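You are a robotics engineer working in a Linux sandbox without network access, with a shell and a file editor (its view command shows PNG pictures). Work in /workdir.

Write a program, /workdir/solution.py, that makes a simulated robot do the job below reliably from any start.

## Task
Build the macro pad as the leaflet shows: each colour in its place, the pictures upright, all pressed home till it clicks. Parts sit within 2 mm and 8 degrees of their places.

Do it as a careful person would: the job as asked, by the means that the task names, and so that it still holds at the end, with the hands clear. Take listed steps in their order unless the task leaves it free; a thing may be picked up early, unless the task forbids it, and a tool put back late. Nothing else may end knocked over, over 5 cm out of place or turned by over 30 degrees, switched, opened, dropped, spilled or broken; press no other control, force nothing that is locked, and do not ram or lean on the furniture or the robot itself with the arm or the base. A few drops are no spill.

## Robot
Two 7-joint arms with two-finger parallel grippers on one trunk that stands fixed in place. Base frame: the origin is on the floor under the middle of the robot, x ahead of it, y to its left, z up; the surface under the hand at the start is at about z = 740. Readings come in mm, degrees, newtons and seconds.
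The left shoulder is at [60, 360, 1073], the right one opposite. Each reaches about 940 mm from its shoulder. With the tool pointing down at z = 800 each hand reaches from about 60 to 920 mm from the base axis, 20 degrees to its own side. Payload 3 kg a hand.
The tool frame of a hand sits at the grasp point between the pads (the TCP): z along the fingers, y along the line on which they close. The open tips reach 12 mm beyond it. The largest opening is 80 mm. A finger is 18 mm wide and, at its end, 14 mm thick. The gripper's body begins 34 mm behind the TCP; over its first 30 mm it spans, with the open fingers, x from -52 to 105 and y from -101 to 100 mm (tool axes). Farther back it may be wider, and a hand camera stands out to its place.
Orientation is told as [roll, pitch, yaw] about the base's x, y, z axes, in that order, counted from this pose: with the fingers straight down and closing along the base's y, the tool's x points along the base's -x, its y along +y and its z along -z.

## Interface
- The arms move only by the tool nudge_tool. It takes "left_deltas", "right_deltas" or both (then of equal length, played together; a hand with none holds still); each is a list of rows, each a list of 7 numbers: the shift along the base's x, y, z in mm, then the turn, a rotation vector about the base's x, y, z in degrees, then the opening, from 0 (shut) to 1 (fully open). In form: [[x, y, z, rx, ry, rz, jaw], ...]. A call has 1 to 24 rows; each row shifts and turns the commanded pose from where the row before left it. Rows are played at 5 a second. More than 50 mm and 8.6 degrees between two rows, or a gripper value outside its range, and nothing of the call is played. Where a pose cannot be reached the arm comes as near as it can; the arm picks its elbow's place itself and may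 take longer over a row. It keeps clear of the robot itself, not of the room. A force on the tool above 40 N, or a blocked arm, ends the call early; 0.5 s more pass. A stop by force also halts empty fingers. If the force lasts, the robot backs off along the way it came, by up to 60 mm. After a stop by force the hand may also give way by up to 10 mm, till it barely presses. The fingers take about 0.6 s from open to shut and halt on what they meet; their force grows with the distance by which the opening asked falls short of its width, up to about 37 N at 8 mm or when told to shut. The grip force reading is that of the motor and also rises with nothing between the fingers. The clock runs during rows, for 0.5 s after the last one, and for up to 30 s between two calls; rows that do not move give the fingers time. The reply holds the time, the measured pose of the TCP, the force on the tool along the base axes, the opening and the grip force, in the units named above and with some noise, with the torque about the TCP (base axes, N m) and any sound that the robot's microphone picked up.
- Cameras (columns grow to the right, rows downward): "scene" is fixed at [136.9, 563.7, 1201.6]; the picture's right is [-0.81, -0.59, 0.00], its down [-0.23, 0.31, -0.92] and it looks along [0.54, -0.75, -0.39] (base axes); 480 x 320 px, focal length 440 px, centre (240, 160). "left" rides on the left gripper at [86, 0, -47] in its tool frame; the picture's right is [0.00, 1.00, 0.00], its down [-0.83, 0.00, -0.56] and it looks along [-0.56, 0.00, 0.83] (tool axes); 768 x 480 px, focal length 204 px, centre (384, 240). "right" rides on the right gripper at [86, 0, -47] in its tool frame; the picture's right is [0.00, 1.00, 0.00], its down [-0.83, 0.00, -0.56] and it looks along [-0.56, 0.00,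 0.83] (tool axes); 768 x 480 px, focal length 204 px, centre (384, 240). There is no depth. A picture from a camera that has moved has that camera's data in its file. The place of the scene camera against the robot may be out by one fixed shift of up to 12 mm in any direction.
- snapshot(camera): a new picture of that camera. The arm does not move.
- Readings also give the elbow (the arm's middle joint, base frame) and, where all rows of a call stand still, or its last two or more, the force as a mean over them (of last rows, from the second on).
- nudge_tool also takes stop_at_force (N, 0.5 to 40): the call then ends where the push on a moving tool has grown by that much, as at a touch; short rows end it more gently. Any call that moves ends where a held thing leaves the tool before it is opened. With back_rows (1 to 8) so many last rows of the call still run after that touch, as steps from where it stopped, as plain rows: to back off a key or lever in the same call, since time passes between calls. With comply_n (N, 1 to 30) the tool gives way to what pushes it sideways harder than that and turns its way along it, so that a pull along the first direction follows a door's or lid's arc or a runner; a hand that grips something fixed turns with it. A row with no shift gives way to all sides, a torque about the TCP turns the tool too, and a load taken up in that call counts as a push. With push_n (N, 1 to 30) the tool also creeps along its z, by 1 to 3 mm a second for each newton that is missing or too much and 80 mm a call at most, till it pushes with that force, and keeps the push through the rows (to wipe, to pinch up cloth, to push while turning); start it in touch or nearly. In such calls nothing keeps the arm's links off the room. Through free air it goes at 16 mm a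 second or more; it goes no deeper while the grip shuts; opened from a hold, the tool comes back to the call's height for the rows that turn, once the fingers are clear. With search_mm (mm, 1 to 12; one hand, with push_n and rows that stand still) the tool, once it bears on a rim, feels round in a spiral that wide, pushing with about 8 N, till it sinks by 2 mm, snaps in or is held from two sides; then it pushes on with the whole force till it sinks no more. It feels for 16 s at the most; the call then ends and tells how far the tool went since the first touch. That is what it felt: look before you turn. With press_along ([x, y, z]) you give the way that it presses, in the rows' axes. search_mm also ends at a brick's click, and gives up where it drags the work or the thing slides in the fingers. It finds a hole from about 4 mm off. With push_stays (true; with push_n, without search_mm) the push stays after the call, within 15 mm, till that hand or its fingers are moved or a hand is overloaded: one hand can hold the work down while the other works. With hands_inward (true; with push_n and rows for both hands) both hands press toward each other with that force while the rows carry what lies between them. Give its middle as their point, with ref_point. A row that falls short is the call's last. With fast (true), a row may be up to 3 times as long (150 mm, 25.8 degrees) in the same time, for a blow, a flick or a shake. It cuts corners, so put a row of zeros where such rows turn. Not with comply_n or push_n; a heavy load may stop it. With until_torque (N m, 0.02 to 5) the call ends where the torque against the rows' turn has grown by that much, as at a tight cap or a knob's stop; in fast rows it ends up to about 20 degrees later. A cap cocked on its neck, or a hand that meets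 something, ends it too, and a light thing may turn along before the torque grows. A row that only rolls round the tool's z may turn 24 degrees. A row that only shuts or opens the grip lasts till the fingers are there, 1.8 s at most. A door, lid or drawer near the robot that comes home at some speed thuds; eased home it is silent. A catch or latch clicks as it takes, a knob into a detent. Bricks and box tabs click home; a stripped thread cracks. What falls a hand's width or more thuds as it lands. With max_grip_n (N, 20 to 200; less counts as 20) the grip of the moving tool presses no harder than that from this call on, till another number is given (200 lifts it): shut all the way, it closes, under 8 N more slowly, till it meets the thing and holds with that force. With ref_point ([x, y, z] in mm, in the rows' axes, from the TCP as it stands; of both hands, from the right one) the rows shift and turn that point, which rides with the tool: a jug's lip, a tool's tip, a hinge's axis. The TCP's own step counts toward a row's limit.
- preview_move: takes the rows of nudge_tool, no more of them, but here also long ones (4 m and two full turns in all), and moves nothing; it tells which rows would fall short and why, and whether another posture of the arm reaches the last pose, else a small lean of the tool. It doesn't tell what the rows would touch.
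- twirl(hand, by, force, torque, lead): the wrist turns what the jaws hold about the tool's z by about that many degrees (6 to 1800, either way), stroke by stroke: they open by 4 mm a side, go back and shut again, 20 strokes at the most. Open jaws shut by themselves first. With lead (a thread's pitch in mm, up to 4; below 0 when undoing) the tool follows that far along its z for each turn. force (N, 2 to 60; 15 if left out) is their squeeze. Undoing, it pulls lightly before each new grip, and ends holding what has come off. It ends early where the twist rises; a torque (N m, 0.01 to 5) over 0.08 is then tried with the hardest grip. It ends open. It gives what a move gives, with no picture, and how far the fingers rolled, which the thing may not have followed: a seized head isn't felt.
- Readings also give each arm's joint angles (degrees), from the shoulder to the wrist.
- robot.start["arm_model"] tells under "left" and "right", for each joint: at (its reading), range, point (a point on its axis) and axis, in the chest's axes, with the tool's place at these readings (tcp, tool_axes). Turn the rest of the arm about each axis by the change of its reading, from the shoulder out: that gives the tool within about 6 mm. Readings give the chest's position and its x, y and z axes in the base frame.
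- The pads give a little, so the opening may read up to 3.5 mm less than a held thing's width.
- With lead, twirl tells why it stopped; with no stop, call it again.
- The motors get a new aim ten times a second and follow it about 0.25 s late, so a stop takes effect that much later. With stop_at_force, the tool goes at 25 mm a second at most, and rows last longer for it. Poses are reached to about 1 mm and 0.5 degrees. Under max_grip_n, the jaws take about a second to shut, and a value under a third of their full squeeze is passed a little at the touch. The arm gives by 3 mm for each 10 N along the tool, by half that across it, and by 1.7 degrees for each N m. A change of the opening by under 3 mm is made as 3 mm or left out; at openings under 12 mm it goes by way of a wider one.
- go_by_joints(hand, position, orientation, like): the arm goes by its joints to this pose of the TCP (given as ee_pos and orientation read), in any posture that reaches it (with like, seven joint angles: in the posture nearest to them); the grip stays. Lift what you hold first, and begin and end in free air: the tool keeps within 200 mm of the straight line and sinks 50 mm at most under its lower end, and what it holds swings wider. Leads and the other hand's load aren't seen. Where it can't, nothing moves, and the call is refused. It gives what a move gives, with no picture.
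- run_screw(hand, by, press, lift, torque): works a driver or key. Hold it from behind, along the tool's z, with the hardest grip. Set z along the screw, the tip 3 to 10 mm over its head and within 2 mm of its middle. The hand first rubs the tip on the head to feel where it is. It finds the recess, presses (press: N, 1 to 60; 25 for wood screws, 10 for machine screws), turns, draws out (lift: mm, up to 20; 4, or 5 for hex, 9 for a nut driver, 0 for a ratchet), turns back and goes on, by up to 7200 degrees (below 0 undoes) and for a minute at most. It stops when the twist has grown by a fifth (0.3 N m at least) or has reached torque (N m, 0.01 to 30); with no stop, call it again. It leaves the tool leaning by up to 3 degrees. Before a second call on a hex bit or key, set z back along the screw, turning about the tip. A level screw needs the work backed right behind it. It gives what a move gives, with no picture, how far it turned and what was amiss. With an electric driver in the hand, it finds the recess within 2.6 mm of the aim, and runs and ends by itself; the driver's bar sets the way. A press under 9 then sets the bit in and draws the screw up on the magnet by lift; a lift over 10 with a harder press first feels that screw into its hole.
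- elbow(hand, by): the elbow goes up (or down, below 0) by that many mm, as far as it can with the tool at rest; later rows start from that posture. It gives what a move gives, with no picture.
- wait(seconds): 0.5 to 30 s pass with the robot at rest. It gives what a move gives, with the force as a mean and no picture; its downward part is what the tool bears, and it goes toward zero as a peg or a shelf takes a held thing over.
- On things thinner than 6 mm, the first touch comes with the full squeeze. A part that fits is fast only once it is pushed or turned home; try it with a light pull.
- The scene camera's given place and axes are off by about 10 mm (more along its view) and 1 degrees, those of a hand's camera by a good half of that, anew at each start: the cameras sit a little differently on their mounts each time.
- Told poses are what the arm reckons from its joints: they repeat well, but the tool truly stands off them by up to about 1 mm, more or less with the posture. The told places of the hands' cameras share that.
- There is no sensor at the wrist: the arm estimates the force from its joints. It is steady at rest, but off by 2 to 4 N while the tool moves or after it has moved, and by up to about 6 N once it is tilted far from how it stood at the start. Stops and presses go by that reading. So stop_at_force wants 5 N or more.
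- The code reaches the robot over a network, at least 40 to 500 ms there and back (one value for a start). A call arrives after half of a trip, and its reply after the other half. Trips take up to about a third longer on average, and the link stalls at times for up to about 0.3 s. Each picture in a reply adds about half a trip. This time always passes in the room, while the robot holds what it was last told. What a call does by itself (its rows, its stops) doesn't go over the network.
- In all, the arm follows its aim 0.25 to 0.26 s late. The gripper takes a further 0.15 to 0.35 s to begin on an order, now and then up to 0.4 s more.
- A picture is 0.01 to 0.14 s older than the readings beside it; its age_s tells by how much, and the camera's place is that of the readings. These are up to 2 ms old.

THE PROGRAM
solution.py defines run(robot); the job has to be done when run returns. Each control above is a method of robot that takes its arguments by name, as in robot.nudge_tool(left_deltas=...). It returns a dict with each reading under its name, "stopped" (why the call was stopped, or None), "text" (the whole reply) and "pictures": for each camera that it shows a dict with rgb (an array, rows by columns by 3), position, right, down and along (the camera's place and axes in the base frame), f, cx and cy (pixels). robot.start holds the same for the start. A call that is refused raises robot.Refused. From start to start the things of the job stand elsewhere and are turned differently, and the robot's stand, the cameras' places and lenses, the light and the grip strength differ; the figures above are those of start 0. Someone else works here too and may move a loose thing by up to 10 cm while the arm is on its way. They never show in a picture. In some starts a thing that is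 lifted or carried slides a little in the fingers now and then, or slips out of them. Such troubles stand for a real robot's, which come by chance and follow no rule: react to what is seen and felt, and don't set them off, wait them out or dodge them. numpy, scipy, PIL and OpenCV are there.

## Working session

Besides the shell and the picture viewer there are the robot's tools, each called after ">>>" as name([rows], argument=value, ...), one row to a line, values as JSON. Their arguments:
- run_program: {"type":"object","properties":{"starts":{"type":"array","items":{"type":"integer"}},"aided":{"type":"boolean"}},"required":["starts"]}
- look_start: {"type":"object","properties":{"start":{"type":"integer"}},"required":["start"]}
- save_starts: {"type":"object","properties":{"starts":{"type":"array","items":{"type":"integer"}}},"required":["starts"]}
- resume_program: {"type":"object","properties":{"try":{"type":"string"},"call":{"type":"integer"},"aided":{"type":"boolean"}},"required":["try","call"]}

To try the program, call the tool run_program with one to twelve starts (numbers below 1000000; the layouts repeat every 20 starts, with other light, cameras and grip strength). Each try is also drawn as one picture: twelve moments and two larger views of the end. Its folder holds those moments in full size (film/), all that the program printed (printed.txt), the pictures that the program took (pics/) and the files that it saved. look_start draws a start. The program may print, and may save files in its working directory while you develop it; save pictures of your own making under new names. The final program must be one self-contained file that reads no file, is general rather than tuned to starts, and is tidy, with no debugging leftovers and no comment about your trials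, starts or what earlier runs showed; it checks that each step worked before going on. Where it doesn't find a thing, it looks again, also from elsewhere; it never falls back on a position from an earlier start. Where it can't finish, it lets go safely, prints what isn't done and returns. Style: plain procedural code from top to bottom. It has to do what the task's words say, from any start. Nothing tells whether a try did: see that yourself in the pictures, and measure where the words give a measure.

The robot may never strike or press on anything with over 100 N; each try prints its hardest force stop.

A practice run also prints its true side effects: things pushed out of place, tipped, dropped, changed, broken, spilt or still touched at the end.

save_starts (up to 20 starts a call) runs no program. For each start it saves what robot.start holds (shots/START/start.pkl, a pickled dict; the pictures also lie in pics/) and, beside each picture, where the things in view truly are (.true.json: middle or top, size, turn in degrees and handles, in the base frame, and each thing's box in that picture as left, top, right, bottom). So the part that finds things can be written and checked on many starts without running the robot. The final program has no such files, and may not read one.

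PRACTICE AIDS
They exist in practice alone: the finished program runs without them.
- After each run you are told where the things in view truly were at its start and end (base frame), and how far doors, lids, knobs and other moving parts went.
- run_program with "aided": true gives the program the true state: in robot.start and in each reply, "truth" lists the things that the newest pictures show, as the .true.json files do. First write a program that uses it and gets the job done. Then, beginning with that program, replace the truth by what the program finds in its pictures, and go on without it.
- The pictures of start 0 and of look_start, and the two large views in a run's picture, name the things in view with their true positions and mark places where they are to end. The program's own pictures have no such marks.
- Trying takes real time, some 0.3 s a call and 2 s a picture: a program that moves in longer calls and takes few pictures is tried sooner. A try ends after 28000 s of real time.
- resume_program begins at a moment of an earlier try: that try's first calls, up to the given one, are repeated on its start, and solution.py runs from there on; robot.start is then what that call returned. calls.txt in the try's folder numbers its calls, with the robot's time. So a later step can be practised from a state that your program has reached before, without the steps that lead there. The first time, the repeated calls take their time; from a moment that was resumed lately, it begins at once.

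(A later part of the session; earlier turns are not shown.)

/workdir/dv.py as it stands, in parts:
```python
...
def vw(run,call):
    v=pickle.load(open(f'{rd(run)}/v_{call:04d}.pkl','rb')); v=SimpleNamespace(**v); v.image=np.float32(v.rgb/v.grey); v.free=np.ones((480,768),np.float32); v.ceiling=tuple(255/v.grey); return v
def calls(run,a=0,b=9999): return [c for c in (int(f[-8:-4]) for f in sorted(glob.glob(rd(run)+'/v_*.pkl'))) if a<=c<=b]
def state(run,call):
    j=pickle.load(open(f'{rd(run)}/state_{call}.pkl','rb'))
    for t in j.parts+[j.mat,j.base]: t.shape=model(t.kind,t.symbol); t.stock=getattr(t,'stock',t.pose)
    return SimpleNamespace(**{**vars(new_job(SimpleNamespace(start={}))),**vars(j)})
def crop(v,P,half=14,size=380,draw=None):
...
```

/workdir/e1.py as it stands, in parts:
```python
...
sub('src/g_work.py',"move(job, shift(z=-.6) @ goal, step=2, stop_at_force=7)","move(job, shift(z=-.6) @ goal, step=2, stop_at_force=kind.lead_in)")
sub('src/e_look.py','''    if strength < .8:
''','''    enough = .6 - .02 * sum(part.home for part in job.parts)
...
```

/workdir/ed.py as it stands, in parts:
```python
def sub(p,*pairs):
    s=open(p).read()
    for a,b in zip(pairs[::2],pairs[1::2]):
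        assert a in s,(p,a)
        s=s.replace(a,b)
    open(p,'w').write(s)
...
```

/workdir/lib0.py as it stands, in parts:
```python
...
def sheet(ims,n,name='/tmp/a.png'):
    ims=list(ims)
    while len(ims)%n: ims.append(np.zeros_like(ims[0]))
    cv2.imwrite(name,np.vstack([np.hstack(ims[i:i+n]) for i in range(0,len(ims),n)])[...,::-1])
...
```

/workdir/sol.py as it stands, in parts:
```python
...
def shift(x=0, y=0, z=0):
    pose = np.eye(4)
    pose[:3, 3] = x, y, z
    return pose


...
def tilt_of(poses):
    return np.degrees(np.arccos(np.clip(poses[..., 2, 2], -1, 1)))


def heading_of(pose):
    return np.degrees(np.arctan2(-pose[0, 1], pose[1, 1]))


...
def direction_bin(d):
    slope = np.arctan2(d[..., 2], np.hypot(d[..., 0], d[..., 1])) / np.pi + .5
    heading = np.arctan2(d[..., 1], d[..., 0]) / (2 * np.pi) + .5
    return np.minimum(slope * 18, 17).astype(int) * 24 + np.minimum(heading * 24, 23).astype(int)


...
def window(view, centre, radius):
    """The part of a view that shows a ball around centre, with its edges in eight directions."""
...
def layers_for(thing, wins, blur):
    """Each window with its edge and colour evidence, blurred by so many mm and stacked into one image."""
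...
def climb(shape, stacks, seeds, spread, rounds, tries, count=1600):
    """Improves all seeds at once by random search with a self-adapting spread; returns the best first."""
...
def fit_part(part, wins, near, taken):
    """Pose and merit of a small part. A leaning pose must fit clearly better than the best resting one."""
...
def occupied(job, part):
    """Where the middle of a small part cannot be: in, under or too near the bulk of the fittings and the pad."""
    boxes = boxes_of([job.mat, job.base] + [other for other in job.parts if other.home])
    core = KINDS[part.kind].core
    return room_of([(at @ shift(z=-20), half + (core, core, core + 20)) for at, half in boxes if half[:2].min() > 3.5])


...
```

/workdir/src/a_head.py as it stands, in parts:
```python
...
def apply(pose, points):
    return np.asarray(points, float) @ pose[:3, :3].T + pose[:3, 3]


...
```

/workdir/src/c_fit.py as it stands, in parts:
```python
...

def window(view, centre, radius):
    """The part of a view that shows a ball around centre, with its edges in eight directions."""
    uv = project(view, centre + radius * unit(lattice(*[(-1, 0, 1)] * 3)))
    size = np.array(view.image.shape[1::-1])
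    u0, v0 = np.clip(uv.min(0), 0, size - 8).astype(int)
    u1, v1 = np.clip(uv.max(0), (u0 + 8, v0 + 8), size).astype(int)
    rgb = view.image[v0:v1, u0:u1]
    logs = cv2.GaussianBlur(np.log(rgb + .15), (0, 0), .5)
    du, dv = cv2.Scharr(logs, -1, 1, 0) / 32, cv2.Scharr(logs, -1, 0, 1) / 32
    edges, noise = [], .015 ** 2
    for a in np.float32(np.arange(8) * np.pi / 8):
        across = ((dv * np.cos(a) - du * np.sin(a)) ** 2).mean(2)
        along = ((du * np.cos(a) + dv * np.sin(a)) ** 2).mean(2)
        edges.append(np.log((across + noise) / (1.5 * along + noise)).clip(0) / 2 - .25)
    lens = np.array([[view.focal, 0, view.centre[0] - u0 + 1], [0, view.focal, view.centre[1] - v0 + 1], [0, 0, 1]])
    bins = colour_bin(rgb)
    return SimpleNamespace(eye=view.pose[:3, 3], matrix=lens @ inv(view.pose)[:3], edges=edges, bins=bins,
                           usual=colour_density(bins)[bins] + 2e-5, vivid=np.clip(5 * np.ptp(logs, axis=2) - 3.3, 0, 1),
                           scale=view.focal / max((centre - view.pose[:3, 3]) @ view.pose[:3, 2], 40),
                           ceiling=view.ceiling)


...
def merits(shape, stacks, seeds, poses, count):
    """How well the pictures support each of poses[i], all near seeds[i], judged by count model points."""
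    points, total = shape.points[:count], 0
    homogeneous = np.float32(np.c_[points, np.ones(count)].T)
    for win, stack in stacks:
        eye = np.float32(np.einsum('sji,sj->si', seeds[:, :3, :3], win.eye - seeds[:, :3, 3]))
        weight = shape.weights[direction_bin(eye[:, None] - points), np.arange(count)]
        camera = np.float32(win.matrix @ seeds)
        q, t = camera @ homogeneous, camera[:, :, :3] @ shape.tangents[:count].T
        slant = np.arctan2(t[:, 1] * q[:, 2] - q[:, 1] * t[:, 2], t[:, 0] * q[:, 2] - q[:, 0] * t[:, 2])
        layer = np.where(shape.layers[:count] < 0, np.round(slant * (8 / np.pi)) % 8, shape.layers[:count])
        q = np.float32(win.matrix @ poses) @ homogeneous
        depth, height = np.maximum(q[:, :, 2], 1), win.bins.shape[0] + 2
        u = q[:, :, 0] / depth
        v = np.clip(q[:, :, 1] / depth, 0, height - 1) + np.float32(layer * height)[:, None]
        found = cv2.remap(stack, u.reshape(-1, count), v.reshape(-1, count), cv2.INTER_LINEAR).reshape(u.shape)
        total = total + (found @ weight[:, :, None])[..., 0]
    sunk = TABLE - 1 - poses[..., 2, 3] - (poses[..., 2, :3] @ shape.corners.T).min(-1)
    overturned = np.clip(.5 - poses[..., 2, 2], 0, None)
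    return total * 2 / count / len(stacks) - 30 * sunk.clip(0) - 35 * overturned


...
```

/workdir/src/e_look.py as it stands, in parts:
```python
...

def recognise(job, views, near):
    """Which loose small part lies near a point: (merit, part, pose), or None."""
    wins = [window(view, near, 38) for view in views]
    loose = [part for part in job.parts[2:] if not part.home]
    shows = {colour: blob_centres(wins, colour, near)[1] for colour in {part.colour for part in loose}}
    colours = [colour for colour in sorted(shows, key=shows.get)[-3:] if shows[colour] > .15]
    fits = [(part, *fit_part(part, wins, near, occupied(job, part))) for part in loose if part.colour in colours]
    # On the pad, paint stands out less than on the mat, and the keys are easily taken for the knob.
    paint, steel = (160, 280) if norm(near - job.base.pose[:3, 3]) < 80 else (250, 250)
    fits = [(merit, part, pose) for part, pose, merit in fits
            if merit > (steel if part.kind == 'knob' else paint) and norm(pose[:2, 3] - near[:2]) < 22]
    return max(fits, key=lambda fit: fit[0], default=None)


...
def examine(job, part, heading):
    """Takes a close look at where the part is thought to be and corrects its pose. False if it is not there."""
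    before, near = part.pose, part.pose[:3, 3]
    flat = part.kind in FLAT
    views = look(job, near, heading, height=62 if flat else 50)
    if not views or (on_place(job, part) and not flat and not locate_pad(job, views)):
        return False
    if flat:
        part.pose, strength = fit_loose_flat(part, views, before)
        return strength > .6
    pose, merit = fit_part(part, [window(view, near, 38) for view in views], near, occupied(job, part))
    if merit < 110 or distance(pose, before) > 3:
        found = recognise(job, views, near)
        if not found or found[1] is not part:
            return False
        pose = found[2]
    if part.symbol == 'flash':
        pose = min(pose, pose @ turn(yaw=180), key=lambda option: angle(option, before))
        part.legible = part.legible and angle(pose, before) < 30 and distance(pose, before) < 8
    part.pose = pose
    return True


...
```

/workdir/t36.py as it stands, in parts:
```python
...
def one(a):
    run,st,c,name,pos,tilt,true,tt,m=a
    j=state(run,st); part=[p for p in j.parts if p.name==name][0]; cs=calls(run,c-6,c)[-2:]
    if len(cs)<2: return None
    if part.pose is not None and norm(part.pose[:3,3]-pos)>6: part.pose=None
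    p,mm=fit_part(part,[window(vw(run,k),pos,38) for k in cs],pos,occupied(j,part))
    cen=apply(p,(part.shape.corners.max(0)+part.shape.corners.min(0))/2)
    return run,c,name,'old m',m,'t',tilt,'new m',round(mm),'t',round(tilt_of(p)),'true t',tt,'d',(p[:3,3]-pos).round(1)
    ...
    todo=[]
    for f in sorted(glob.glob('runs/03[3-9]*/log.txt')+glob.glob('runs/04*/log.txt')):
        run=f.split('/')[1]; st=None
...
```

>>> run_program(starts=[202,210,211,212,213,216], aided=true)

```text
start 202: the program ran to its end; ended at 1396 s after 823 calls; force stops 0; side effects: none; picture: runs/051_start202/film.png
truly, at the start (base frame, mm): circuit board middle [653.0, 115.0, 775.0], turned -90.0 degrees; switch plate middle [751.0, 115.0, 761.0], turned -90.0 degrees; volume knob middle [831.0, 133.0, 751.0], turned 94.0 degrees; red switch middle [681.0, -204.0, 757.0], turned -34.0 degrees; orange play keycap middle [601.0, -169.0, 753.0], turned 111.0 degrees; yellow switch middle [834.0, -36.0, 749.0], turned 46.0 degrees; teal camera keycap middle [598.0, 101.0, 753.0], turned -26.0 degrees; blue switch middle [645.0, -188.0, 757.0], turned 13.0 degrees; white bell keycap middle [643.0, -316.0, 753.0], turned -76.0 degrees; green switch middle [688.0, -326.0, 757.0], turned 129.0 degrees; red microphone keycap middle [764.0, -343.0, 753.0], turned -49.0 degrees; white switch middle [602.0, -83.0, 757.0], turned -36.0 degrees; pink heart keycap middle [612.0, -48.0, 753.0], turned -1.0 degrees; purple switch middle [847.0, -217.0, 749.0], turned 13.0 degrees; black flash keycap middle [601.0, -310.0, 753.0], turned 26.0 degrees; macro pad base middle [680.0, -80.0, 760.0], turned -90.0 degrees
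truly, at the end (base frame, mm): circuit board middle [679.0, -80.0, 777.0], turned -90.0 degrees; switch plate middle [679.0, -80.0, 768.0], turned -90.0 degrees; volume knob middle [679.0, -126.0, 785.0], turned 118.0 degrees; red switch middle [694.0, -34.0, 772.0], turned 0.0 degrees; orange play keycap middle [694.0, -34.0, 782.0], turned -90.0 degrees; yellow switch middle [694.0, -64.0, 772.0], turned -90.0 degrees; teal camera keycap middle [694.0, -64.0, 782.0], turned -90.0 degrees; white bell keycap middle [694.0, -94.0, 782.0], turned -90.0 degrees; green switch middle [664.0, -34.0, 772.0], turned 90.0 degrees; red microphone keycap middle [664.0, -34.0, 782.0], turned -89.0 degrees; white switch middle [664.0, -64.0, 772.0], turned 0.0 degrees; pink heart keycap middle [664.0, -64.0, 782.0], turned -90.0 degrees; purple switch middle [664.0, -94.0, 772.0], turned -180.0 degrees; black flash keycap middle [664.0, -94.0, 782.0], turned -90.0 degrees; teal t-shirt middle [730.0, 670.0, 742.0], its own corners (two of the hem, then the upper outer ends) [[363.0, 919.0, 742.0], [363.0, 421.0, 742.0], [913.0, 308.0, 741.0], [912.0, 1032.0, 741.0]], the middle of its top edge [1043.0, 670.0, 742.0], 100% lying open
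The macro pad is built, with every part pressed home.

start 210: the program ran to its end; ended at 1568 s after 851 calls; force stops 0; side effects: none; picture: runs/051_start210/film.png
truly, at the start (base frame, mm): circuit board middle [603.0, 115.0, 775.0], turned -90.0 degrees; switch plate middle [701.0, 115.0, 761.0], turned -90.0 degrees; volume knob middle [751.0, -141.0, 756.0], turned 31.0 degrees; red switch middle [536.0, -196.0, 749.0], turned 87.0 degrees; orange play keycap middle [529.0, -156.0, 745.0], turned 3.0 degrees; yellow switch middle [756.0, -292.0, 757.0], turned -126.0 degrees; teal camera keycap middle [562.0, 9.0, 753.0], turned 176.0 degrees; blue switch middle [532.0, -339.0, 749.0], turned -57.0 degrees; white bell keycap middle [607.0, -210.0, 753.0], turned -96.0 degrees; green switch middle [637.0, -306.0, 757.0], turned -94.0 degrees; red microphone keycap middle [705.0, -338.0, 753.0], turned 113.0 degrees; white switch middle [507.0, -42.0, 748.0], turned -2.0 degrees; pink heart keycap middle [645.0, -245.0, 753.0], turned -178.0 degrees; purple switch middle [764.0, -3.0, 757.0], turned -47.0 degrees; black flash keycap middle [564.0, -158.0, 753.0], turned 32.0 degrees; macro pad base middle [630.0, -80.0, 760.0], turned -90.0 degrees
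truly, at the end (base frame, mm): circuit board middle [629.0, -80.0, 777.0], turned -90.0 degrees; switch plate middle [630.0, -80.0, 768.0], turned -90.0 degrees; volume knob middle [629.0, -126.0, 785.0], turned 40.0 degrees; red switch middle [645.0, -34.0, 772.0], turned 0.0 degrees; orange play keycap middle [645.0, -34.0, 782.0], turned -90.0 degrees; yellow switch middle [645.0, -64.0, 772.0], turned 90.0 degrees; teal camera keycap middle [645.0, -64.0, 782.0], turned -90.0 degrees; blue switch middle [645.0, -94.0, 772.0], turned 90.0 degrees; white bell keycap middle [645.0, -94.0, 782.0], turned -90.0 degrees; green switch middle [615.0, -34.0, 772.0], turned -90.0 degrees; red microphone keycap middle [615.0, -34.0, 782.0], turned -89.0 degrees; white switch middle [615.0, -64.0, 772.0], turned 0.0 degrees; pink heart keycap middle [615.0, -64.0, 782.0], turned -90.0 degrees; purple switch middle [615.0, -94.0, 772.0], turned 0.0 degrees; black flash keycap middle [615.0, -94.0, 782.0], turned -90.0 degrees; teal t-shirt middle [680.0, 670.0, 742.0], its own corners (two of the hem, then the upper outer ends) [[313.0, 919.0, 742.0], [313.0, 421.0, 742.0], [862.0, 308.0, 741.0], [861.0, 1033.0, 741.0]], the middle of its top edge [993.0, 670.0, 742.0], 100% lying open
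The macro pad is built, with every part pressed home.

start 211: the program ran to its end; ended at 1669 s after 975 calls; force stops 0; side effects: none; picture: runs/051_start211/film.png
truly, at the start (base frame, mm): circuit board middle [603.0, 315.0, 775.0], turned -90.0 degrees; switch plate middle [701.0, 315.0, 761.0], turned -90.0 degrees; volume knob middle [796.0, 185.0, 748.0], turned -17.0 degrees; red switch middle [528.0, -1.0, 748.0], turned 8.0 degrees; orange play keycap middle [579.0, 223.0, 753.0], turned 26.0 degrees; yellow switch middle [776.0, 235.0, 749.0], turned -18.0 degrees; teal camera keycap middle [644.0, -108.0, 753.0], turned -165.0 degrees; blue switch middle [562.0, 143.0, 757.0], turned -68.0 degrees; white bell keycap middle [564.0, 61.0, 753.0], turned 37.0 degrees; green switch middle [692.0, -144.0, 757.0], turned -80.0 degrees; red microphone keycap middle [599.0, -144.0, 753.0], turned 87.0 degrees; white switch middle [535.0, 104.0, 749.0], turned 22.0 degrees; pink heart keycap middle [597.0, -110.0, 753.0], turned -174.0 degrees; purple switch middle [781.0, -64.0, 749.0], turned -11.0 degrees; black flash keycap middle [612.0, 5.0, 753.0], turned 76.0 degrees; macro pad base middle [630.0, 120.0, 760.0], turned -90.0 degrees
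truly, at the end (base frame, mm): circuit board middle [629.0, 120.0, 777.0], turned -90.0 degrees; switch plate middle [629.0, 120.0, 768.0], turned -90.0 degrees; volume knob middle [629.0, 74.0, 785.0], turned -52.0 degrees; red switch middle [644.0, 166.0, 772.0], turned -90.0 degrees; orange play keycap middle [644.0, 166.0, 782.0], turned -90.0 degrees; yellow switch middle [644.0, 136.0, 772.0], turned 90.0 degrees; teal camera keycap middle [644.0, 136.0, 782.0], turned -90.0 degrees; blue switch middle [644.0, 106.0, 772.0], turned -90.0 degrees; white bell keycap middle [644.0, 106.0, 782.0], turned -90.0 degrees; green switch middle [614.0, 166.0, 772.0], turned -90.0 degrees; red microphone keycap middle [614.0, 166.0, 782.0], turned -91.0 degrees; white switch middle [614.0, 136.0, 772.0], turned -180.0 degrees; pink heart keycap middle [614.0, 136.0, 782.0], turned -90.0 degrees; purple switch middle [614.0, 106.0, 772.0], turned 0.0 degrees; black flash keycap middle [614.0, 106.0, 782.0], turned -90.0 degrees; blue lead middle [820.0, -661.0, 743.0]
The macro pad is built, with every part pressed home.

start 212: the program ran to its end; ended at 1949 s after 1030 calls; force stops 0; side effects: none; picture: runs/051_start212/film.png
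truly, at the start (base frame, mm): circuit board middle [653.0, 265.0, 775.0], turned -90.0 degrees; switch plate middle [751.0, 265.0, 761.0], turned -90.0 degrees; volume knob middle [776.0, -20.0, 756.0], turned -148.0 degrees; red switch middle [574.0, -108.0, 748.0], turned -104.0 degrees; orange play keycap middle [587.0, -67.0, 750.0], turned -170.0 degrees; yellow switch middle [838.0, 21.0, 748.0], turned -4.0 degrees; teal camera keycap middle [639.0, -155.0, 753.0], turned 92.0 degrees; blue switch middle [661.0, -63.0, 757.0], turned -89.0 degrees; white bell keycap middle [617.0, 53.0, 753.0], turned -138.0 degrees; green switch middle [849.0, -185.0, 749.0], turned 158.0 degrees; red microphone keycap middle [598.0, 132.0, 753.0], turned 6.0 degrees; white switch middle [694.0, -29.0, 757.0], turned -91.0 degrees; pink heart keycap middle [598.0, -28.0, 753.0], turned 92.0 degrees; purple switch middle [830.0, -81.0, 749.0], turned -173.0 degrees; black flash keycap middle [581.0, -185.0, 745.0], turned 122.0 degrees; macro pad base middle [680.0, 70.0, 760.0], turned -90.0 degrees
truly, at the end (base frame, mm): circuit board middle [680.0, 69.0, 777.0], turned -90.0 degrees; switch plate middle [680.0, 70.0, 768.0], turned -90.0 degrees; volume knob middle [680.0, 23.0, 785.0], turned -81.0 degrees; red switch middle [695.0, 116.0, 772.0], turned 0.0 degrees; orange play keycap middle [695.0, 116.0, 782.0], turned -90.0 degrees; yellow switch middle [695.0, 86.0, 772.0], turned 90.0 degrees; teal camera keycap middle [695.0, 86.0, 782.0], turned -90.0 degrees; blue switch middle [695.0, 56.0, 772.0], turned -90.0 degrees; white bell keycap middle [695.0, 56.0, 782.0], turned -90.0 degrees; green switch middle [665.0, 116.0, 772.0], turned -180.0 degrees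; red microphone keycap middle [665.0, 116.0, 782.0], turned -89.0 degrees; white switch middle [665.0, 86.0, 772.0], turned 90.0 degrees; pink heart keycap middle [665.0, 86.0, 782.0], turned -90.0 degrees; purple switch middle [665.0, 56.0, 772.0], turned -180.0 degrees; black flash keycap middle [665.0, 56.0, 782.0], turned -90.0 degrees; teal t-shirt middle [730.0, 820.0, 742.0], its own corners (two of the hem, then the upper outer ends) [[362.0, 1069.0, 742.0], [363.0, 571.0, 742.0], [912.0, 458.0, 741.0], [911.0, 1183.0, 741.0]], the middle of its top edge [1043.0, 821.0, 742.0], 100% lying open
The macro pad is built, with every part pressed home.

start 213: the program ran to its end; ended at 1991 s after 1086 calls; force stops 0; side effects: none; picture: runs/051_start213/film.png
truly, at the start (base frame, mm): circuit board middle [653.0, 215.0, 775.0], turned -90.0 degrees; switch plate middle [751.0, 215.0, 761.0], turned -90.0 degrees; volume knob middle [832.0, -86.0, 748.0], turned -138.0 degrees; red switch middle [604.0, 2.0, 757.0], turned -120.0 degrees; orange play keycap middle [608.0, -58.0, 753.0], turned -173.0 degrees; yellow switch middle [739.0, -50.0, 757.0], turned -166.0 degrees; teal camera keycap middle [590.0, 54.0, 751.0], turned -155.0 degrees; blue switch middle [810.0, -237.0, 757.0], turned -55.0 degrees; white bell keycap middle [603.0, -193.0, 753.0], turned -38.0 degrees; green switch middle [683.0, -211.0, 757.0], turned 123.0 degrees; red microphone keycap middle [646.0, -220.0, 753.0], turned -97.0 degrees; white switch middle [697.0, -167.0, 757.0], turned 14.0 degrees; pink heart keycap middle [721.0, -237.0, 753.0], turned -25.0 degrees; purple switch middle [845.0, -140.0, 749.0], turned 37.0 degrees; black flash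 keycap middle [657.0, -129.0, 753.0], turned 158.0 degrees; macro pad base middle [680.0, 20.0, 760.0], turned -90.0 degrees
truly, at the end (base frame, mm): circuit board middle [679.0, 19.0, 777.0], turned -90.0 degrees; switch plate middle [679.0, 19.0, 768.0], turned -90.0 degrees; volume knob middle [679.0, -27.0, 785.0], turned -92.0 degrees; red switch middle [694.0, 65.0, 772.0], turned -90.0 degrees; orange play keycap middle [694.0, 65.0, 782.0], turned -90.0 degrees; yellow switch middle [694.0, 35.0, 772.0], turned -89.0 degrees; teal camera keycap middle [694.0, 35.0, 782.0], turned -90.0 degrees; blue switch middle [694.0, 5.0, 772.0], turned -180.0 degrees; white bell keycap middle [694.0, 5.0, 782.0], turned -90.0 degrees; green switch middle [664.0, 65.0, 772.0], turned 89.0 degrees; red microphone keycap middle [664.0, 65.0, 782.0], turned -91.0 degrees; white switch middle [664.0, 35.0, 772.0], turned 0.0 degrees; pink heart keycap middle [664.0, 35.0, 782.0], turned -90.0 degrees; purple switch middle [664.0, 5.0, 772.0], turned 90.0 degrees; black flash keycap middle [664.0, 5.0, 782.0], turned -88.0 degrees; teal t-shirt middle [730.0, 770.0, 742.0], its own corners (two of the hem, then the upper outer ends) [[363.0, 1019.0, 742.0], [363.0, 521.0, 742.0], [913.0, 408.0, 741.0], [912.0, 1132.0, 741.0]], the middle of its top edge [1043.0, 770.0, 742.0], 100% lying open
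The macro pad is built, with every part pressed home.

start 216: the program ran to its end; ended at 1814 s after 949 calls; force stops 0; side effects: none; picture: runs/051_start216/film.png
truly, at the start (base frame, mm): circuit board middle [603.0, 215.0, 775.0], turned -90.0 degrees; switch plate middle [701.0, 215.0, 761.0], turned -90.0 degrees; volume knob middle [784.0, 157.0, 751.0], turned 99.0 degrees; red switch middle [652.0, -240.0, 757.0], turned 81.0 degrees; orange play keycap middle [533.0, -44.0, 749.0], turned -150.0 degrees; yellow switch middle [781.0, 89.0, 749.0], turned -55.0 degrees; teal camera keycap middle [804.0, -241.0, 745.0], turned 121.0 degrees; blue switch middle [525.0, 46.0, 749.0], turned 128.0 degrees; white bell keycap middle [537.0, -225.0, 750.0], turned 103.0 degrees; green switch middle [601.0, -237.0, 757.0], turned -40.0 degrees; red microphone keycap middle [548.0, -102.0, 753.0], turned -159.0 degrees; white switch middle [644.0, -89.0, 757.0], turned 121.0 degrees; pink heart keycap middle [589.0, -117.0, 753.0], turned 12.0 degrees; purple switch middle [747.0, -64.0, 757.0], turned 85.0 degrees; black flash keycap middle [637.0, 124.0, 753.0], turned 55.0 degrees; macro pad base middle [630.0, 20.0, 760.0], turned -90.0 degrees
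truly, at the end (base frame, mm): circuit board middle [630.0, 20.0, 777.0], turned -90.0 degrees; switch plate middle [629.0, 20.0, 768.0], turned -90.0 degrees; volume knob middle [630.0, -26.0, 785.0], turned 164.0 degrees; red switch middle [644.0, 66.0, 772.0], turned 90.0 degrees; orange play keycap middle [644.0, 66.0, 782.0], turned -90.0 degrees; yellow switch middle [644.0, 36.0, 772.0], turned -180.0 degrees; teal camera keycap middle [644.0, 36.0, 782.0], turned -90.0 degrees; blue switch middle [645.0, 6.0, 772.0], turned -180.0 degrees; white bell keycap middle [645.0, 6.0, 782.0], turned -90.0 degrees; red microphone keycap middle [614.0, 66.0, 782.0], turned -90.0 degrees; white switch middle [614.0, 36.0, 772.0], turned 91.0 degrees; pink heart keycap middle [614.0, 36.0, 782.0], turned -89.0 degrees; purple switch middle [615.0, 6.0, 772.0], turned 91.0 degrees; black flash keycap middle [615.0, 6.0, 782.0], turned -89.0 degrees; teal t-shirt middle [680.0, 770.0, 742.0], its own corners (two of the hem, then the upper outer ends) [[313.0, 1019.0, 742.0], [313.0, 521.0, 742.0], [863.0, 408.0, 741.0], [862.0, 1132.0, 741.0]], the middle of its top edge [993.0, 770.0, 742.0], 100% lying open; blue lead middle [820.0, -761.0, 743.0]
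The macro pad is built, with every part pressed home.
```

```bash
cd /workdir; for s in 202 210 211 212 213 216; do ./L 051_start$s | sed -E 's/ E\+\[[^]]*\] P[0-9]+//; s/ w[0-9.]+//g' | tr '\n' '|' ; echo; done
```

```text
051_start202  survey missing []@135|135 circuit boar: E L d1.5 HELD[-0.1 0.3 -1.7]t1|172 switch plate: E L d3.3|211 blue switch: E R d2.6|247 purple switc: E R(0,12) ASIDE12 E R d2.6 HELD[-0.3 0.3 -1.6]t1|301 yellow switc: E R(0,24) ASIDE24 E R d2.6|356 white switch: E R d2.6 s4 STOP@374|391 red switch: E R d2.6|426 green switch: E R d2.6 s4 HELD[-0.7 0.6 -1.8]t6|461 white bell k: E R d0.7 E-@487[-0.1 0. 0.5] R d1.5|521 black flash : E flash True[1.7,1.8,2.0,1.9,2.0,1.9] E R d0.7|575 teal camera : E R d0.7|612 pink heart k: E R d0.7 s-4|649 orange play : E R d0.7|689 red micropho: E R ASIDE0 E R d0.7 s-4|745 volume knob: Et85 L(0,12) ASIDE12 Et85 R(0,48) ASIDE-27 HELD[0.1 1.8 0.4]t11 STOP@779 E R d4 END cpu 132 real 887@823|
051_start210  survey missing []@135|135 circuit boar: E R d2.3|170 switch plate: E L d3.3 HELD[-0.2 0.3 1.8]t0|210 blue switch: E R ASIDE0 E R d2.6|265 purple switc: E R(0,-6) ASIDE-6 HELD[-0.5 0.1 -2.5]t1 E R d2.6|319 yellow switc: E R(0,18) ASIDE18 HELD[0.2 0.2 -3.4]t19 Et31 R(0,31) d2.6|372 white switch: Et31 R(0,-6) ASIDE24 HELD[0.1 0.2 -1.7]t4 E R d2.6 s4|425 red switch: E R(0,24) ASIDE24 STOP@439 E R d2.6 STOP@461|478 green switch: E R d2.6 s-4 STOP@497|514 white bell k: E R d0.7|552 black flash : E flash True[0.7,0.9,1.0,1.1,0.9,0.5] E R ASIDE0 E R d0.7|625 teal camera : E R d0.7 HELD[0.4 0.2 -2.4]t6|663 pink heart k: E R ASIDE0 E R d0.7 s-4|719 orange play : E R d0.7|757 red micropho: E R(0,-6) ASIDE-6 E R d0.7 s-4|813 volume knob: E R d4 END cpu 138 real 974@851|
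051_start211  survey missing []@194|194 circuit boar: E L d2.3 HELD[-1. 0.9 -1.7]t1|230 switch plate: E L d3.3|269 blue switch: E L d2.6|304 purple switc: E R d2.6 STOP@323|340 yellow switc: E L(0,6) ASIDE6 STOP@350!!stopped in row 4 (the held thing left the tool; the commanded pose is now the [-0.7 1 TAKE-FAIL@352 survey missing []@396 Et31 L ASIDE0 STOP@407!!stopped in row 6 (the held thing left the tool; the commanded pose is now the [-0.8 0 travel FAILED [0. 0. 9.] off 289 6 [23 39 -3 100 3 39 21]@408 survey missing []@454 Et74 L(0,12) ASIDE-27 HELD[-0.7 1.8 -1.3]t35 Et31 L(0,31) d2.6 HELD[-0.6 2.1 -2.2]t6|509 white switch: E L(0,-12) ASIDE-12 E L d2.6 s-4 STOP@546 NOT-SEATED@548 STOP@552 E L d2.6 s-4 STOP@574|592 red switch: Et98 L(0,-24) ASIDE42 Et31 L(0,31) d2.6 HELD[-0.6 0.1 -2.3]t4|646 green switch: E R d2.6 s-4|683 white bell k: E R d1.5|724 black flash : E flash True[0.7,0.6,0.9,1.1,0.8,1.0] E R d1.5 HELD[-0.3 0.4 -2.]t4|780 teal camera : E R d1.5|818 pink heart k: E R d1.5 s4 STOP@836|856 orange play : E ERR@861[-1.4 0.8 0.4]t0 L d1.5 HELD[-0.5 0.3 -1.6]t3|895 red micropho: E ERR@899[-1.6 0.5 -0.3]t0 L d0.7 s-4|936 volume knob: E ERR@940[0.3 1.5 -0.1]t0 L d4 END cpu 146 real 1014@975|
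051_start212  survey missing []@177|177 circuit boar: E L d2.3|214 switch plate: E L d3.3|252 blue switch: E L d2.6|288 purple switc: E R(0,-18) ASIDE-18 E R d2.6|343 yellow switc: Et98 L(0,30) ASIDE30 Et98 L(0,-24) ASIDE39 Et31 L(0,31) d2.6|418 white switch: E R d2.6 s-4 HELD[-0.1 -0.8 -2.9]t5|457 red switch: Et124 R(0,-18) ASIDE33 HELD[0.4 -1.6 -0.9]t74 Et74 R(0,-12) ASIDE27 HELD[-0.5 -1.2 -1.6]t35 Et31 L(0,31) d2.6|529 green switch: E R(0,-18) ASIDE-18 HELD[0.6 -0.1 -3.1]t19 Et31 L(0,-6) ASIDE24 E L d2.6 s-4|602 white bell k: E L d1.5|639 black flash : E flash True[0.7,1.1,0.6,1.3,1.2,0.3] E L ASIDE0 E L d1.5|711 teal camera : E L ASIDE0 E L d1.5 STOP@748|767 pink heart k: E L ASIDE0 E L d1.5 s-4|823 orange play : Et41 L(-2,36) ASIDE0 E L d1.5|879 red micropho: E L d1.5 s-4|916 volume knob: E L(0,12) ASIDE12 STOP@928!!stopped in row 4 (the held thing left the tool; the commanded pose is now the [3.2 0. travel FAILED [0. 12. -62.] off 230 126 [6 64 34 67 -45 49 -138]@929 survey missing []@973 E R(0,-6) ASIDE-6 E R d4 E+[1.9 0.4 0.9] ERR@1017[0.7 -1.4 0.4]t0 P13 END cpu 171 real 1185@1030|
051_start213  survey missing []@140|140 circuit boar: E L d2.3|177 switch plate: E L d3.3|216 blue switch: E R d2.6 STOP@232!!stopped in row 6 ( the held thing left the tool; the commanded pose is now the [-1.8  travel FAILED [0. 0. -0.] off 140 18 [8 52 14 77 -14 51 8]@233 survey missing []@396 Et98 R(0,-18) ASIDE48 Et31 R(0,31) d2.6|453 purple switc: E R(0,-12) ASIDE-12 E R d2.6 STOP@485!!stopped in row 4 ( the held thing left the tool; the commanded pose is now the [-0.9  TAKE-FAIL@487 survey missing []@529 Et31 R(0,31) d2.6 HELD[-0.6 0. -1.6]t2|565 yellow switc: E R d2.6 HELD[-0.4 -0. -1.3]t7 E-FAIL@592+[-0.2 -0.1 0.]|606 white switch: E R d1.5 s-4 HELD[-0.6 0. -1.6]t7|642 red switch: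 E R d2.6 E-FAIL@668+[0.3 0.3 0.]|682 green switch: E R d2.6 s4 HELD[-0.1 -0.4 -0.8]t5|718 white bell k: E R d1.5|756 black flash : E flash True[0.6,0.6,0.6,0.9,1.3,1.0] E R d0.7 HELD[-0.7 0.2 -2.1]t1 STOP@790|810 teal camera : Et35 R(9,12) ASIDE-18 E R d0.7|870 pink heart k: E R ASIDE0 E R d0.7 s4|927 orange play : E R d0.7 E-@953[-2.1 -0.2 0.5] L d1.5|988 red micropho: E R d0.7 s-4|1027 volume knob: E R(0,-18) ASIDE-18 E R d4 END cpu 220 real 1224@1086|
051_start216  survey missing []@142|142 circuit boar: E L d2.3|179 switch plate: E L d3.3|217 blue switch: E L(0,6) ASIDE6 STOP@229!!stopped in row 2 (the held thing left the tool; the commanded pose is now the [0.2 -1 travel FAILED [0. 6. -88.] off 66 41 [24 29 10 124 -24 27 -72]@230 survey missing []@277 E L(0,36) ASIDE36 E L d2.6|331 purple switc: E R d2.6|367 yellow switc: E R(0,30) ASIDE30 HELD[0.9 3.2 -1.]t4 E R d2.6|421 white switch: E R d2.6 s-4|456 red switch: E R d2.6|492 green switch: E R d2.6 s4|528 white bell k: Et44 R(1,36) ASIDE-6 HELD[1. 0.3 -0.8]t5 E R d0.7|585 black flash : E flash True[1.2,0.7,1.1,0.7,1.0,1.1] E R ASIDE0 E R d0.7|657 teal camera : E R d0.7|695 pink heart k: E R d0 s-4|732 orange play : Et29 R(0,-6) ASIDE6 HELD[3.4 6. 1.4]t11 E R d1.5|788 red micropho: E R d0.7 s4|826 volume knob: Et85 ERR@831[-5.2 1.3 -0.6]t85 L(0,-24) ASIDE48 HELD[2.6 1.7 5.3]t158 STOP@843 Et180 L(0,48) ASIDE-27 Et85 L(0,48) ASIDE-27 HELD[1.2 -0.3 0.2]t11 E L d4 STOP@901 NOT-SEATED@903 HELD[-0.1 0.3 -1.5]t7 E L d4 END cpu 148 real 1075@949|
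```

```bash
cd /workdir && V=2 ./L 051_start213 588 597 | cut -c1-200; V=2 ./L 051_start213 665 673 | cut -c1-200;  V=2 ./L 051_start202 487 487 | cut -c1-200 | grep examine; python3 - <<'E'
from dv import *
ims=[]
for a,b,P in ((588,597,(694,35,773)),(664,673,(694,65,773))):
    for c in calls('051_start213',a,b): ims.append(crop(vw('051_start213',c),np.array(P,float),22,300))
sheet(ims,4)
E
```

```text
051_start213 
592 fit_flat switch plate [679.7 20. 769.8] h-90.4 t0 s1.14
592 locate_pad True [679.7 20. 760.] h-90.4 t0 | err [-0.3 -0. 0.] yaw -90.0 tilt 0
592 recognise at [695. 36. 772.] None
592 examine False yellow switch [694.8 36.1 772.] h-90.2 t0 on_place True off [-0.2 -0.1 0.] | err [-0.2 0.1 -1.] yaw -89.0 tilt 0 m349
596 fit_flat switch plate [680.6 20.2 769.9] h-90.0 t0 s1.23
596 locate_pad True [680.6 20.2 760.] h-90.0 t0 | err [0.6 0.2 0.] yaw -90.0 tilt 0
596 examine True yellow switch [695.2 36. 772.7] h3.1 t0 on_place True off [0.2 -0.5 0.7] | err [0.2 0. -0.3] yaw -89.0 tilt 0 m209
051_start213 
668 fit_flat switch plate [679.4 19.5 770.2] h-90.3 t0 s0.95
668 locate_pad True [679.4 19.5 760.] h-90.3 t0 | err [-0.6 -0.5 0.] yaw -90.0 tilt 0
668 recognise at [695. 65. 772.] black flash keycap m301 [697.7 84. 799.5] h-114.3 t24 | err [40.7 213. 46.5] yaw 158.0 tilt 0
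668 examine False red switch [694.9 65.1 772.] h-90.4 t0 on_place True off [0.3 0.3 0.] | err [-0.1 -0.9 -1.] yaw -90.0 tilt 0 m0
672 fit_flat switch plate [680.3 19.9 770.] h-90.1 t0 s1.04
672 locate_pad True [680.3 19.9 760.] h-90.1 t0 | err [0.3 -0.1 0.] yaw -90.0 tilt 0
672 examine True red switch [695. 65.9 772.7] h0.0 t0 on_place True off [0. -0.4 0.7] | err [-0. -0.1 -0.3] yaw -90.0 tilt 0 m213
487 examine True white bell keycap [694.6 -93.5 783.] h-99.3 t0 on_place False off [-0.1 0. 0.5] | err [-0.4 0.5 -0.] yaw -99.0 tilt 0 m758
```

View /tmp/a.png

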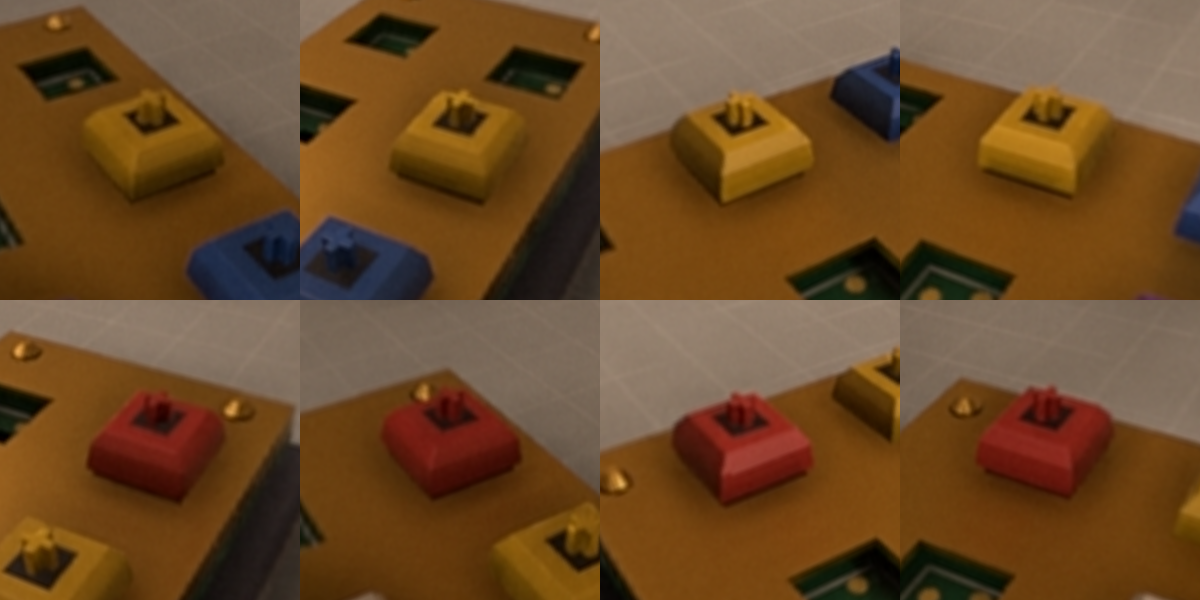

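```bash
cd /workdir && cat > t48.py <<'E'
from dv import *
import sol
for run,st,a,b,name in (('051_start213',565,588,593,'yellow switch'),('051_start213',565,593,597,'yellow switch'),('051_start213',642,664,669,'red switch'),('051_start213',642,669,673,'red switch')):
    job=state(run,st); part=[p for p in job.parts if name==p.name][0]; part.pose=job.base.pose@part.place
    views=[vw(run,c) for c in calls(run,a,b)]
    near=part.pose[:3,3]; wins=[window(v,near,38) for v in views]
    print(name,near,[(v.pose[:3,3]-near).round() for v in views])
    for k in range(2):
        pose,m=fit_part(part,wins,near,occupied(job,part)); print('  ',pose[:3,3]-near,round(tilt_of(pose)),round(heading_of(pose)),round(m))
    fine=layers_for(part,wins,0)
    s,m=climb(part.shape,fine,np.array([part.pose@shift(z=1)]),np.array([1,1,1,0,0,5])*.5,12,48); print('  truth',s[0][:3,3]-near,round(heading_of(s[0])),m)
E
python3 t48.py; sed -n '/^def merits/,/^def climb/p' sol.py | head -5 >/dev/null
```

```text
yellow switch [694.9  35.9 772. ] [array([-43., -74.,  64.]), array([ 37., -73.,  63.])]
   [-0.1  0.2  0.5] 0 -87 70
   [-0.1  0.2  0.5] 0 -87 70
  truth [-0.1  0.2  0.5] -87 [69.8]
yellow switch [694.9  35.9 772. ] [array([-73.,  43.,  63.]), array([-74., -37.,  64.])]
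   [0.3 0.1 0.7] 0 3 207
   [0.3 0.1 0.7] 0 3 207
  truth [0.2 0.2 0.7] -87 [183.3]
red switch [695.2  65.9 772. ] [array([ 36., -74.,  65.]), array([-45., -74.,  63.])]
   [-0.5  0.1  0.5] 0 90 80
   [-0.5  0.1  0.5] 0 90 81
  truth [-0.4  0.1  0.5] -90 [75.1]
red switch [695.2  65.9 772. ] [array([-73.,  43.,  64.]), array([-74., -37.,  63.])]
   [-0.2  0.1  0.7] 0 0 211
   [-0.2  0.   0.7] 0 0 211
  truth [-0.1  0.1  0.7] -90 [206.6]
```

```bash
cd /workdir && python3 - <<'E'
from ed import *
sub('src/c_fit.py','''def window(view, centre, radius):
    """The part of a view that shows a ball around centre, with its edges in eight directions."""''','''def window(view, centre, radius, floor=0):
    """The part of a view that shows a ball around centre, with its edges in eight directions.
    What lies lower than floor is hidden."""''',
'ceiling=view.ceiling)','ceiling=view.ceiling, floor=floor)',
'''    for win, stack in stacks:
        eye = np.float32(np.einsum''','''    heights = seeds[:, 2] @ homogeneous
    for win, stack in stacks:
        eye = np.float32(np.einsum''',
"weight = shape.weights[direction_bin(eye[:, None] - points), np.arange(count)]","weight = shape.weights[direction_bin(eye[:, None] - points), np.arange(count)] * (heights > win.floor)")
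sub('src/e_look.py','''def recognise(job, views, near):''','''def close_ups(job, views, near):
    """Windows on a small part near a point. Over the fitted plate, only what stands out of it shows."""
    plate, floor = job.parts[1], 0
    if plate.home and (np.abs(apply(inv(plate.pose), near)[:2]) < (62, 23)).all():
        floor = plate.pose[2, 3]
    return [window(view, near, 38, floor) for view in views]


def recognise(job, views, near):''',
'    wins = [window(view, near, 38) for view in views]\n','    wins = close_ups(job, views, near)\n',
'fit_part(part, [window(view, near, 38) for view in views], near,','fit_part(part, close_ups(job, views, near), near,')
sub('t48.py','wins=[window(v,near,38) for v in views]','wins=close_ups(job,views,near)')
sub('t36.py','[window(vw(run,k),pos,38) for k in cs]','close_ups(j,[vw(run,k) for k in cs],pos)',"glob.glob('runs/04*/log.txt')","glob.glob('runs/0[4-9]*/log.txt')")
E
sh build.sh; python3 t48.py; python3 t36.py 'switch \[.* 7[789][0-9][. ][^|]*on_place' 2 | cut -c1-150; cat t34.py | head -30
```

```text
yellow switch [694.9  35.9 772. ] [array([-43., -74.,  64.]), array([ 37., -73.,  63.])]
   [-0.   0.1  0.5] 0 -87 91
   [-0.   0.2  0.5] 0 -87 92
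  truth [-0.   0.2  0.5] -87 [91.6]
yellow switch [694.9  35.9 772. ] [array([-73.,  43.,  63.]), array([-74., -37.,  64.])]
   [0.3 0.2 0.6] 0 4 233
   [0.3 0.2 0.6] 0 3 233
  truth [0.2 0.2 0.7] -87 [207.2]
red switch [695.2  65.9 772. ] [array([ 36., -74.,  65.]), array([-45., -74.,  63.])]
   [-0.5  0.1  0.4] 0 90 96
   [-0.5  0.1  0.4] 0 90 95
  truth [-0.4  0.2  0.4] -91 [88.6]
red switch [695.2  65.9 772. ] [array([-73.,  43.,  64.]), array([-74., -37.,  63.])]
   [-0.1  0.1  0.6] 0 0 224
   [-0.   0.1  0.6] 0 0 224
  truth [-0.1  0.1  0.7] -89 [218.9]
74
033_start41 703 blue switch old m 421 t 0 new m 324 t 0 true t 0 d [ 0.  0. -0.]
033_start41 827 white switch old m 712 t 0 new m 658 t 0 true t 0 d [ 0. -0. -0.]
033_start41 1072 green switch old m 509 t 0 new m 452 t 0 true t 0 d [ 0.   0.  -0.1]
035_start44 635 purple switch old m 625 t 0 new m 532 t 0 true t 0 d [ 0.1 -0.  -0. ]
035_start44 741 white switch old m 687 t 0 new m 624 t 0 true t 0 d [-0.  0.  0.]
035_start44 809 green switch old m 553 t 0 new m 483 t 0 true t 0 d [-0.1 -0.  -0.1]
035_start45 407 purple switch old m 523 t 0 new m 454 t 0 true t 0 d [ 0.1  0.  -0.1]
035_start45 476 white switch old m 755 t 0 new m 590 t 0 true t 0 d [-0.1 -0.1  0.1]
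035_start45 624 green switch old m 508 t 0 new m 426 t 0 true t 0 d [-0.1  0.1  0. ]
035_start46 293 purple switch old m 626 t 0 new m 529 t 0 true t 0 d [-0.  0. -0.]
035_start46 365 yellow switch old m 407 t 0 new m 348 t 0 true t 0 d [-0.  -0.1 -0.1]
035_start46 451 red switch old m 432 t 0 new m 364 t 0 true t 0 d [ 0.   0.1 -0.1]
036_start48 374 blue switch old m 556 t 0 new m 462 t 0 true t 0 d [ 0.  -0.1 -0.2]
036_start48 443 yellow switch old m 359 t 0 new m 290 t 0 true t 0 d [-0.   0.   0.1]
036_start48 511 red switch old m 406 t 0 new m 341 t 0 true t 0 d [-0.1  0.   0. ]
036_start51 277 blue switch old m 551 t 0 new m 456 t 0 true t 0 d [-0. -0. -0.]
036_start51 364 yellow switch old m 420 t 0 new m 371 t 0 true t 0 d [ 0.  -0.1  0.1]
036_start51 467 red switch old m 529 t 0 new m 446 t 0 true t 0 d [ 0. -0. -0.]
036_start52 296 blue switch old m 596 t 0 new m 490 t 0 true t 0 d [ 0. -0. -0.]
036_start52 502 yellow switch old m 466 t 0 new m 386 t 0 true t 0 d [-0.  -0.1 -0.2]
036_start52 688 red switch old m 526 t 0 new m 441 t 0 true t 0 d [-0.1 -0.1 -0.2]
036_start53 270 blue switch old m 493 t 0 new m 391 t 0 true t 0 d [-0. -0.  0.]
041_start50 253 blue switch old m 524 t 0 new m 443 t 0 true t 0 d [0.  0.1 0. ]
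041_start50 373 purple switch old m 539 t 0 new m 466 t 0 true t 0 d [ 0.  -0.  -0.1]
041_start50 699 green switch old m 494 t 0 new m 433 t 0 true t 0 d [ 0.  -0.  -0.2]
041_start56 426 purple switch old m 592 t 0 new m 512 t 0 true t 0 d [ 0.1  0.  -0.2]
041_start57 462 blue switch old m 498 t 0 new m 402 t 0 true t 0 d [ 0.1 -0.1 -0.1]
041_start57 593 purple switch old m 697 t 0 new m 606 t 0 true t 0 d [-0.1  0.   0. ]
041_start57 662 white switch old m 676 t 0 new m 617 t 0 true t 0 d [ 0.  -0.1 -0.1]
041_start57 774 red switch old m 512 t 0 new m 450 t 0 true t 0 d [ 0.  -0.  -0.1]
041_start58 323 blue switch old m 538 t 0 new m 445 t 0 true t 0 d [ 0. -0. -0.]
041_start58 537 white switch old m 723 t 0 new m 662 t 0 true t 0 d [-0.1  0.  -0.2]
049_start121 373 purple switch old m 565 t 0 new m 475 t 0 true t 0 d [ 0.1  0.  -0.1]
049_start123 235 blue switch old m 291 t 0 new m 239 t 0 true t 0 d [-0.   0.2 -0.3]
049_start123 416 red switch old m 394 t 0 new m 331 t 0 true t 0 d [ 0.   0.  -0.1]
049_start135 254 blue switch old m 671 t 0 new m 559 t 0 true t 0 d [ 0.1 -0.1 -0.2]
049_start135 470 yellow switch old m 470 t 0 new m 404 t 0 true t 0 d [ 0.1 -0.   0.1]
049_start135 559 red switch old m 500 t 0 new m 411 t 0 true t 0 d [-0.   0.  -0.1]
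049_start137 397 blue switch old m 512 t 0 new m 421 t 0 true t 0 d [ 0.2 -0.1 -0.1]
049_start137 487 yellow switch old m 461 t 0 new m 396 t 0 true t 0 d [ 0.1 -0.1 -0.1]
049_start137 557 red switch old m 457 t 0 new m 375 t 0 true t 0 d [ 0.  -0.1 -0.1]
049_start138 239 blue switch old m 647 t 0 new m 540 t 0 true t 0 d [ 0.1  0.  -0.2]
049_start138 310 yellow switch old m 330 t 0 new m 283 t 0 true t 0 d [-0.  0. -0.]
049_start138 381 red switch old m 264 t 0 new m 202 t 0 true t 0 d [-0.1 -0.2 -0.2]
051_start202 238 blue switch old m 598 t 0 new m 507 t 0 true t 0 d [0. 0. 0.]
051_start202 346 yellow switch old m 458 t 0 new m 409 t 0 true t 0 d [ 0.  -0.1  0.1]
051_start202 417 red switch old m 517 t 0 new m 446 t 0 true t 0 d [0.1 0.1 0. ]
051_start210 256 blue switch old m 485 t 0 new m 393 t 0 true t 0 d [ 0.1  0.  -0.2]
051_start210 363 yellow switch old m 356 t 0 new m 306 t 0 true t 0 d [ 0.  -0.   0.3]
051_start210 469 red switch old m 338 t 0 new m 278 t 0 true t 0 d [ 0.  -0.  -0.1]
051_start211 295 blue switch old m 528 t 0 new m 440 t 0 true t 0 d [ 0.  0. -0.]
051_start211 499 yellow switch old m 447 t 0 new m 394 t 0 true t 0 d [0.8 0.6 1.9]
051_start211 637 red switch old m 459 t 0 new m 379 t 0 true t 0 d [-0.1 -0.   0. ]
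051_start212 278 blue switch old m 518 t 0 new m 431 t 0 true t 0 d [-0.1 -0.1 -0.3]
051_start212 408 yellow switch old m 331 t 0 new m 283 t 0 true t 0 d [ 0.1 -0.1  0.1]
051_start212 520 red switch old m 434 t 0 new m 358 t 0 true t 0 d [-0.1 -0.1 -0. ]
051_start213 556 purple switch old m 613 t 0 new m 519 t 0 true t 0 d [-0.1 -0.   0. ]
051_start213 632 white switch old m 574 t 0 new m 509 t 0 true t 0 d [ 0.1  0.1 -0. ]
051_start213 708 green switch old m 436 t 0 new m 371 t 0 true t 0 d [ 0.  -0.1 -0.1]
051_start216 358 purple switch old m 617 t 0 new m 535 t 0 true t 0 d [0.1 0.  0. ]
051_start216 447 white switch old m 656 t 0 new m 592 t 0 true t 0 d [0.1 0.  0. ]
051_start216 518 green switch old m 478 t 0 new m 411 t 0 true t 0 d [ 0.   0.  -0.2]
[-165.   -95.7  -67.5   -0.3   17. ]
import sys,re
from dv import *
import sol
from multiprocessing import Pool
CASES=[('041_start57',1373,2446,'volume knob',(642,69,794)),('041_start50',1097,1636,'orange play keycap',(630,-109,779)),('041_start58',546,1338,'red switch',None),('041_start56',985,1119,'orange play keycap',None)]
def one(a):
    run,st,c,near,truth=a
    j=state(run,st); cs=calls(run,c-6,c)[-2:]
    r=sol.recognise(j,[vw(run,k) for k in cs],near)
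    d=norm(near[:2]-np.array(truth[:2])) if truth else 99
    return run[-2:],c,near.round(),round(d),None if r is None else (r[1].name,round(r[0]),r[2][:3,3].round(),round(tilt_of(r[2])))
if __name__=='__main__':
    todo=[]
    for run,st,end,name,truth in CASES:
        base=state(run,st).base.pose
        for l in open(rd(run)+'/log.txt'):
            m=re.match(r' *(\d+) +\d+ recognise at \[(.*?)\]',l)
            if m and st<int(m[1])<=end:
                near=np.array(m[2].split(),float)
                if (abs(apply(inv(base),near)[:2])<(80,40)).all(): todo.append((run,st,int(m[1]),near,truth))
    print(len(todo))
    with Pool(2) as p:
        for r in p.imap(one,todo):
            if r[4] or r[3]<22: print(*r)
```

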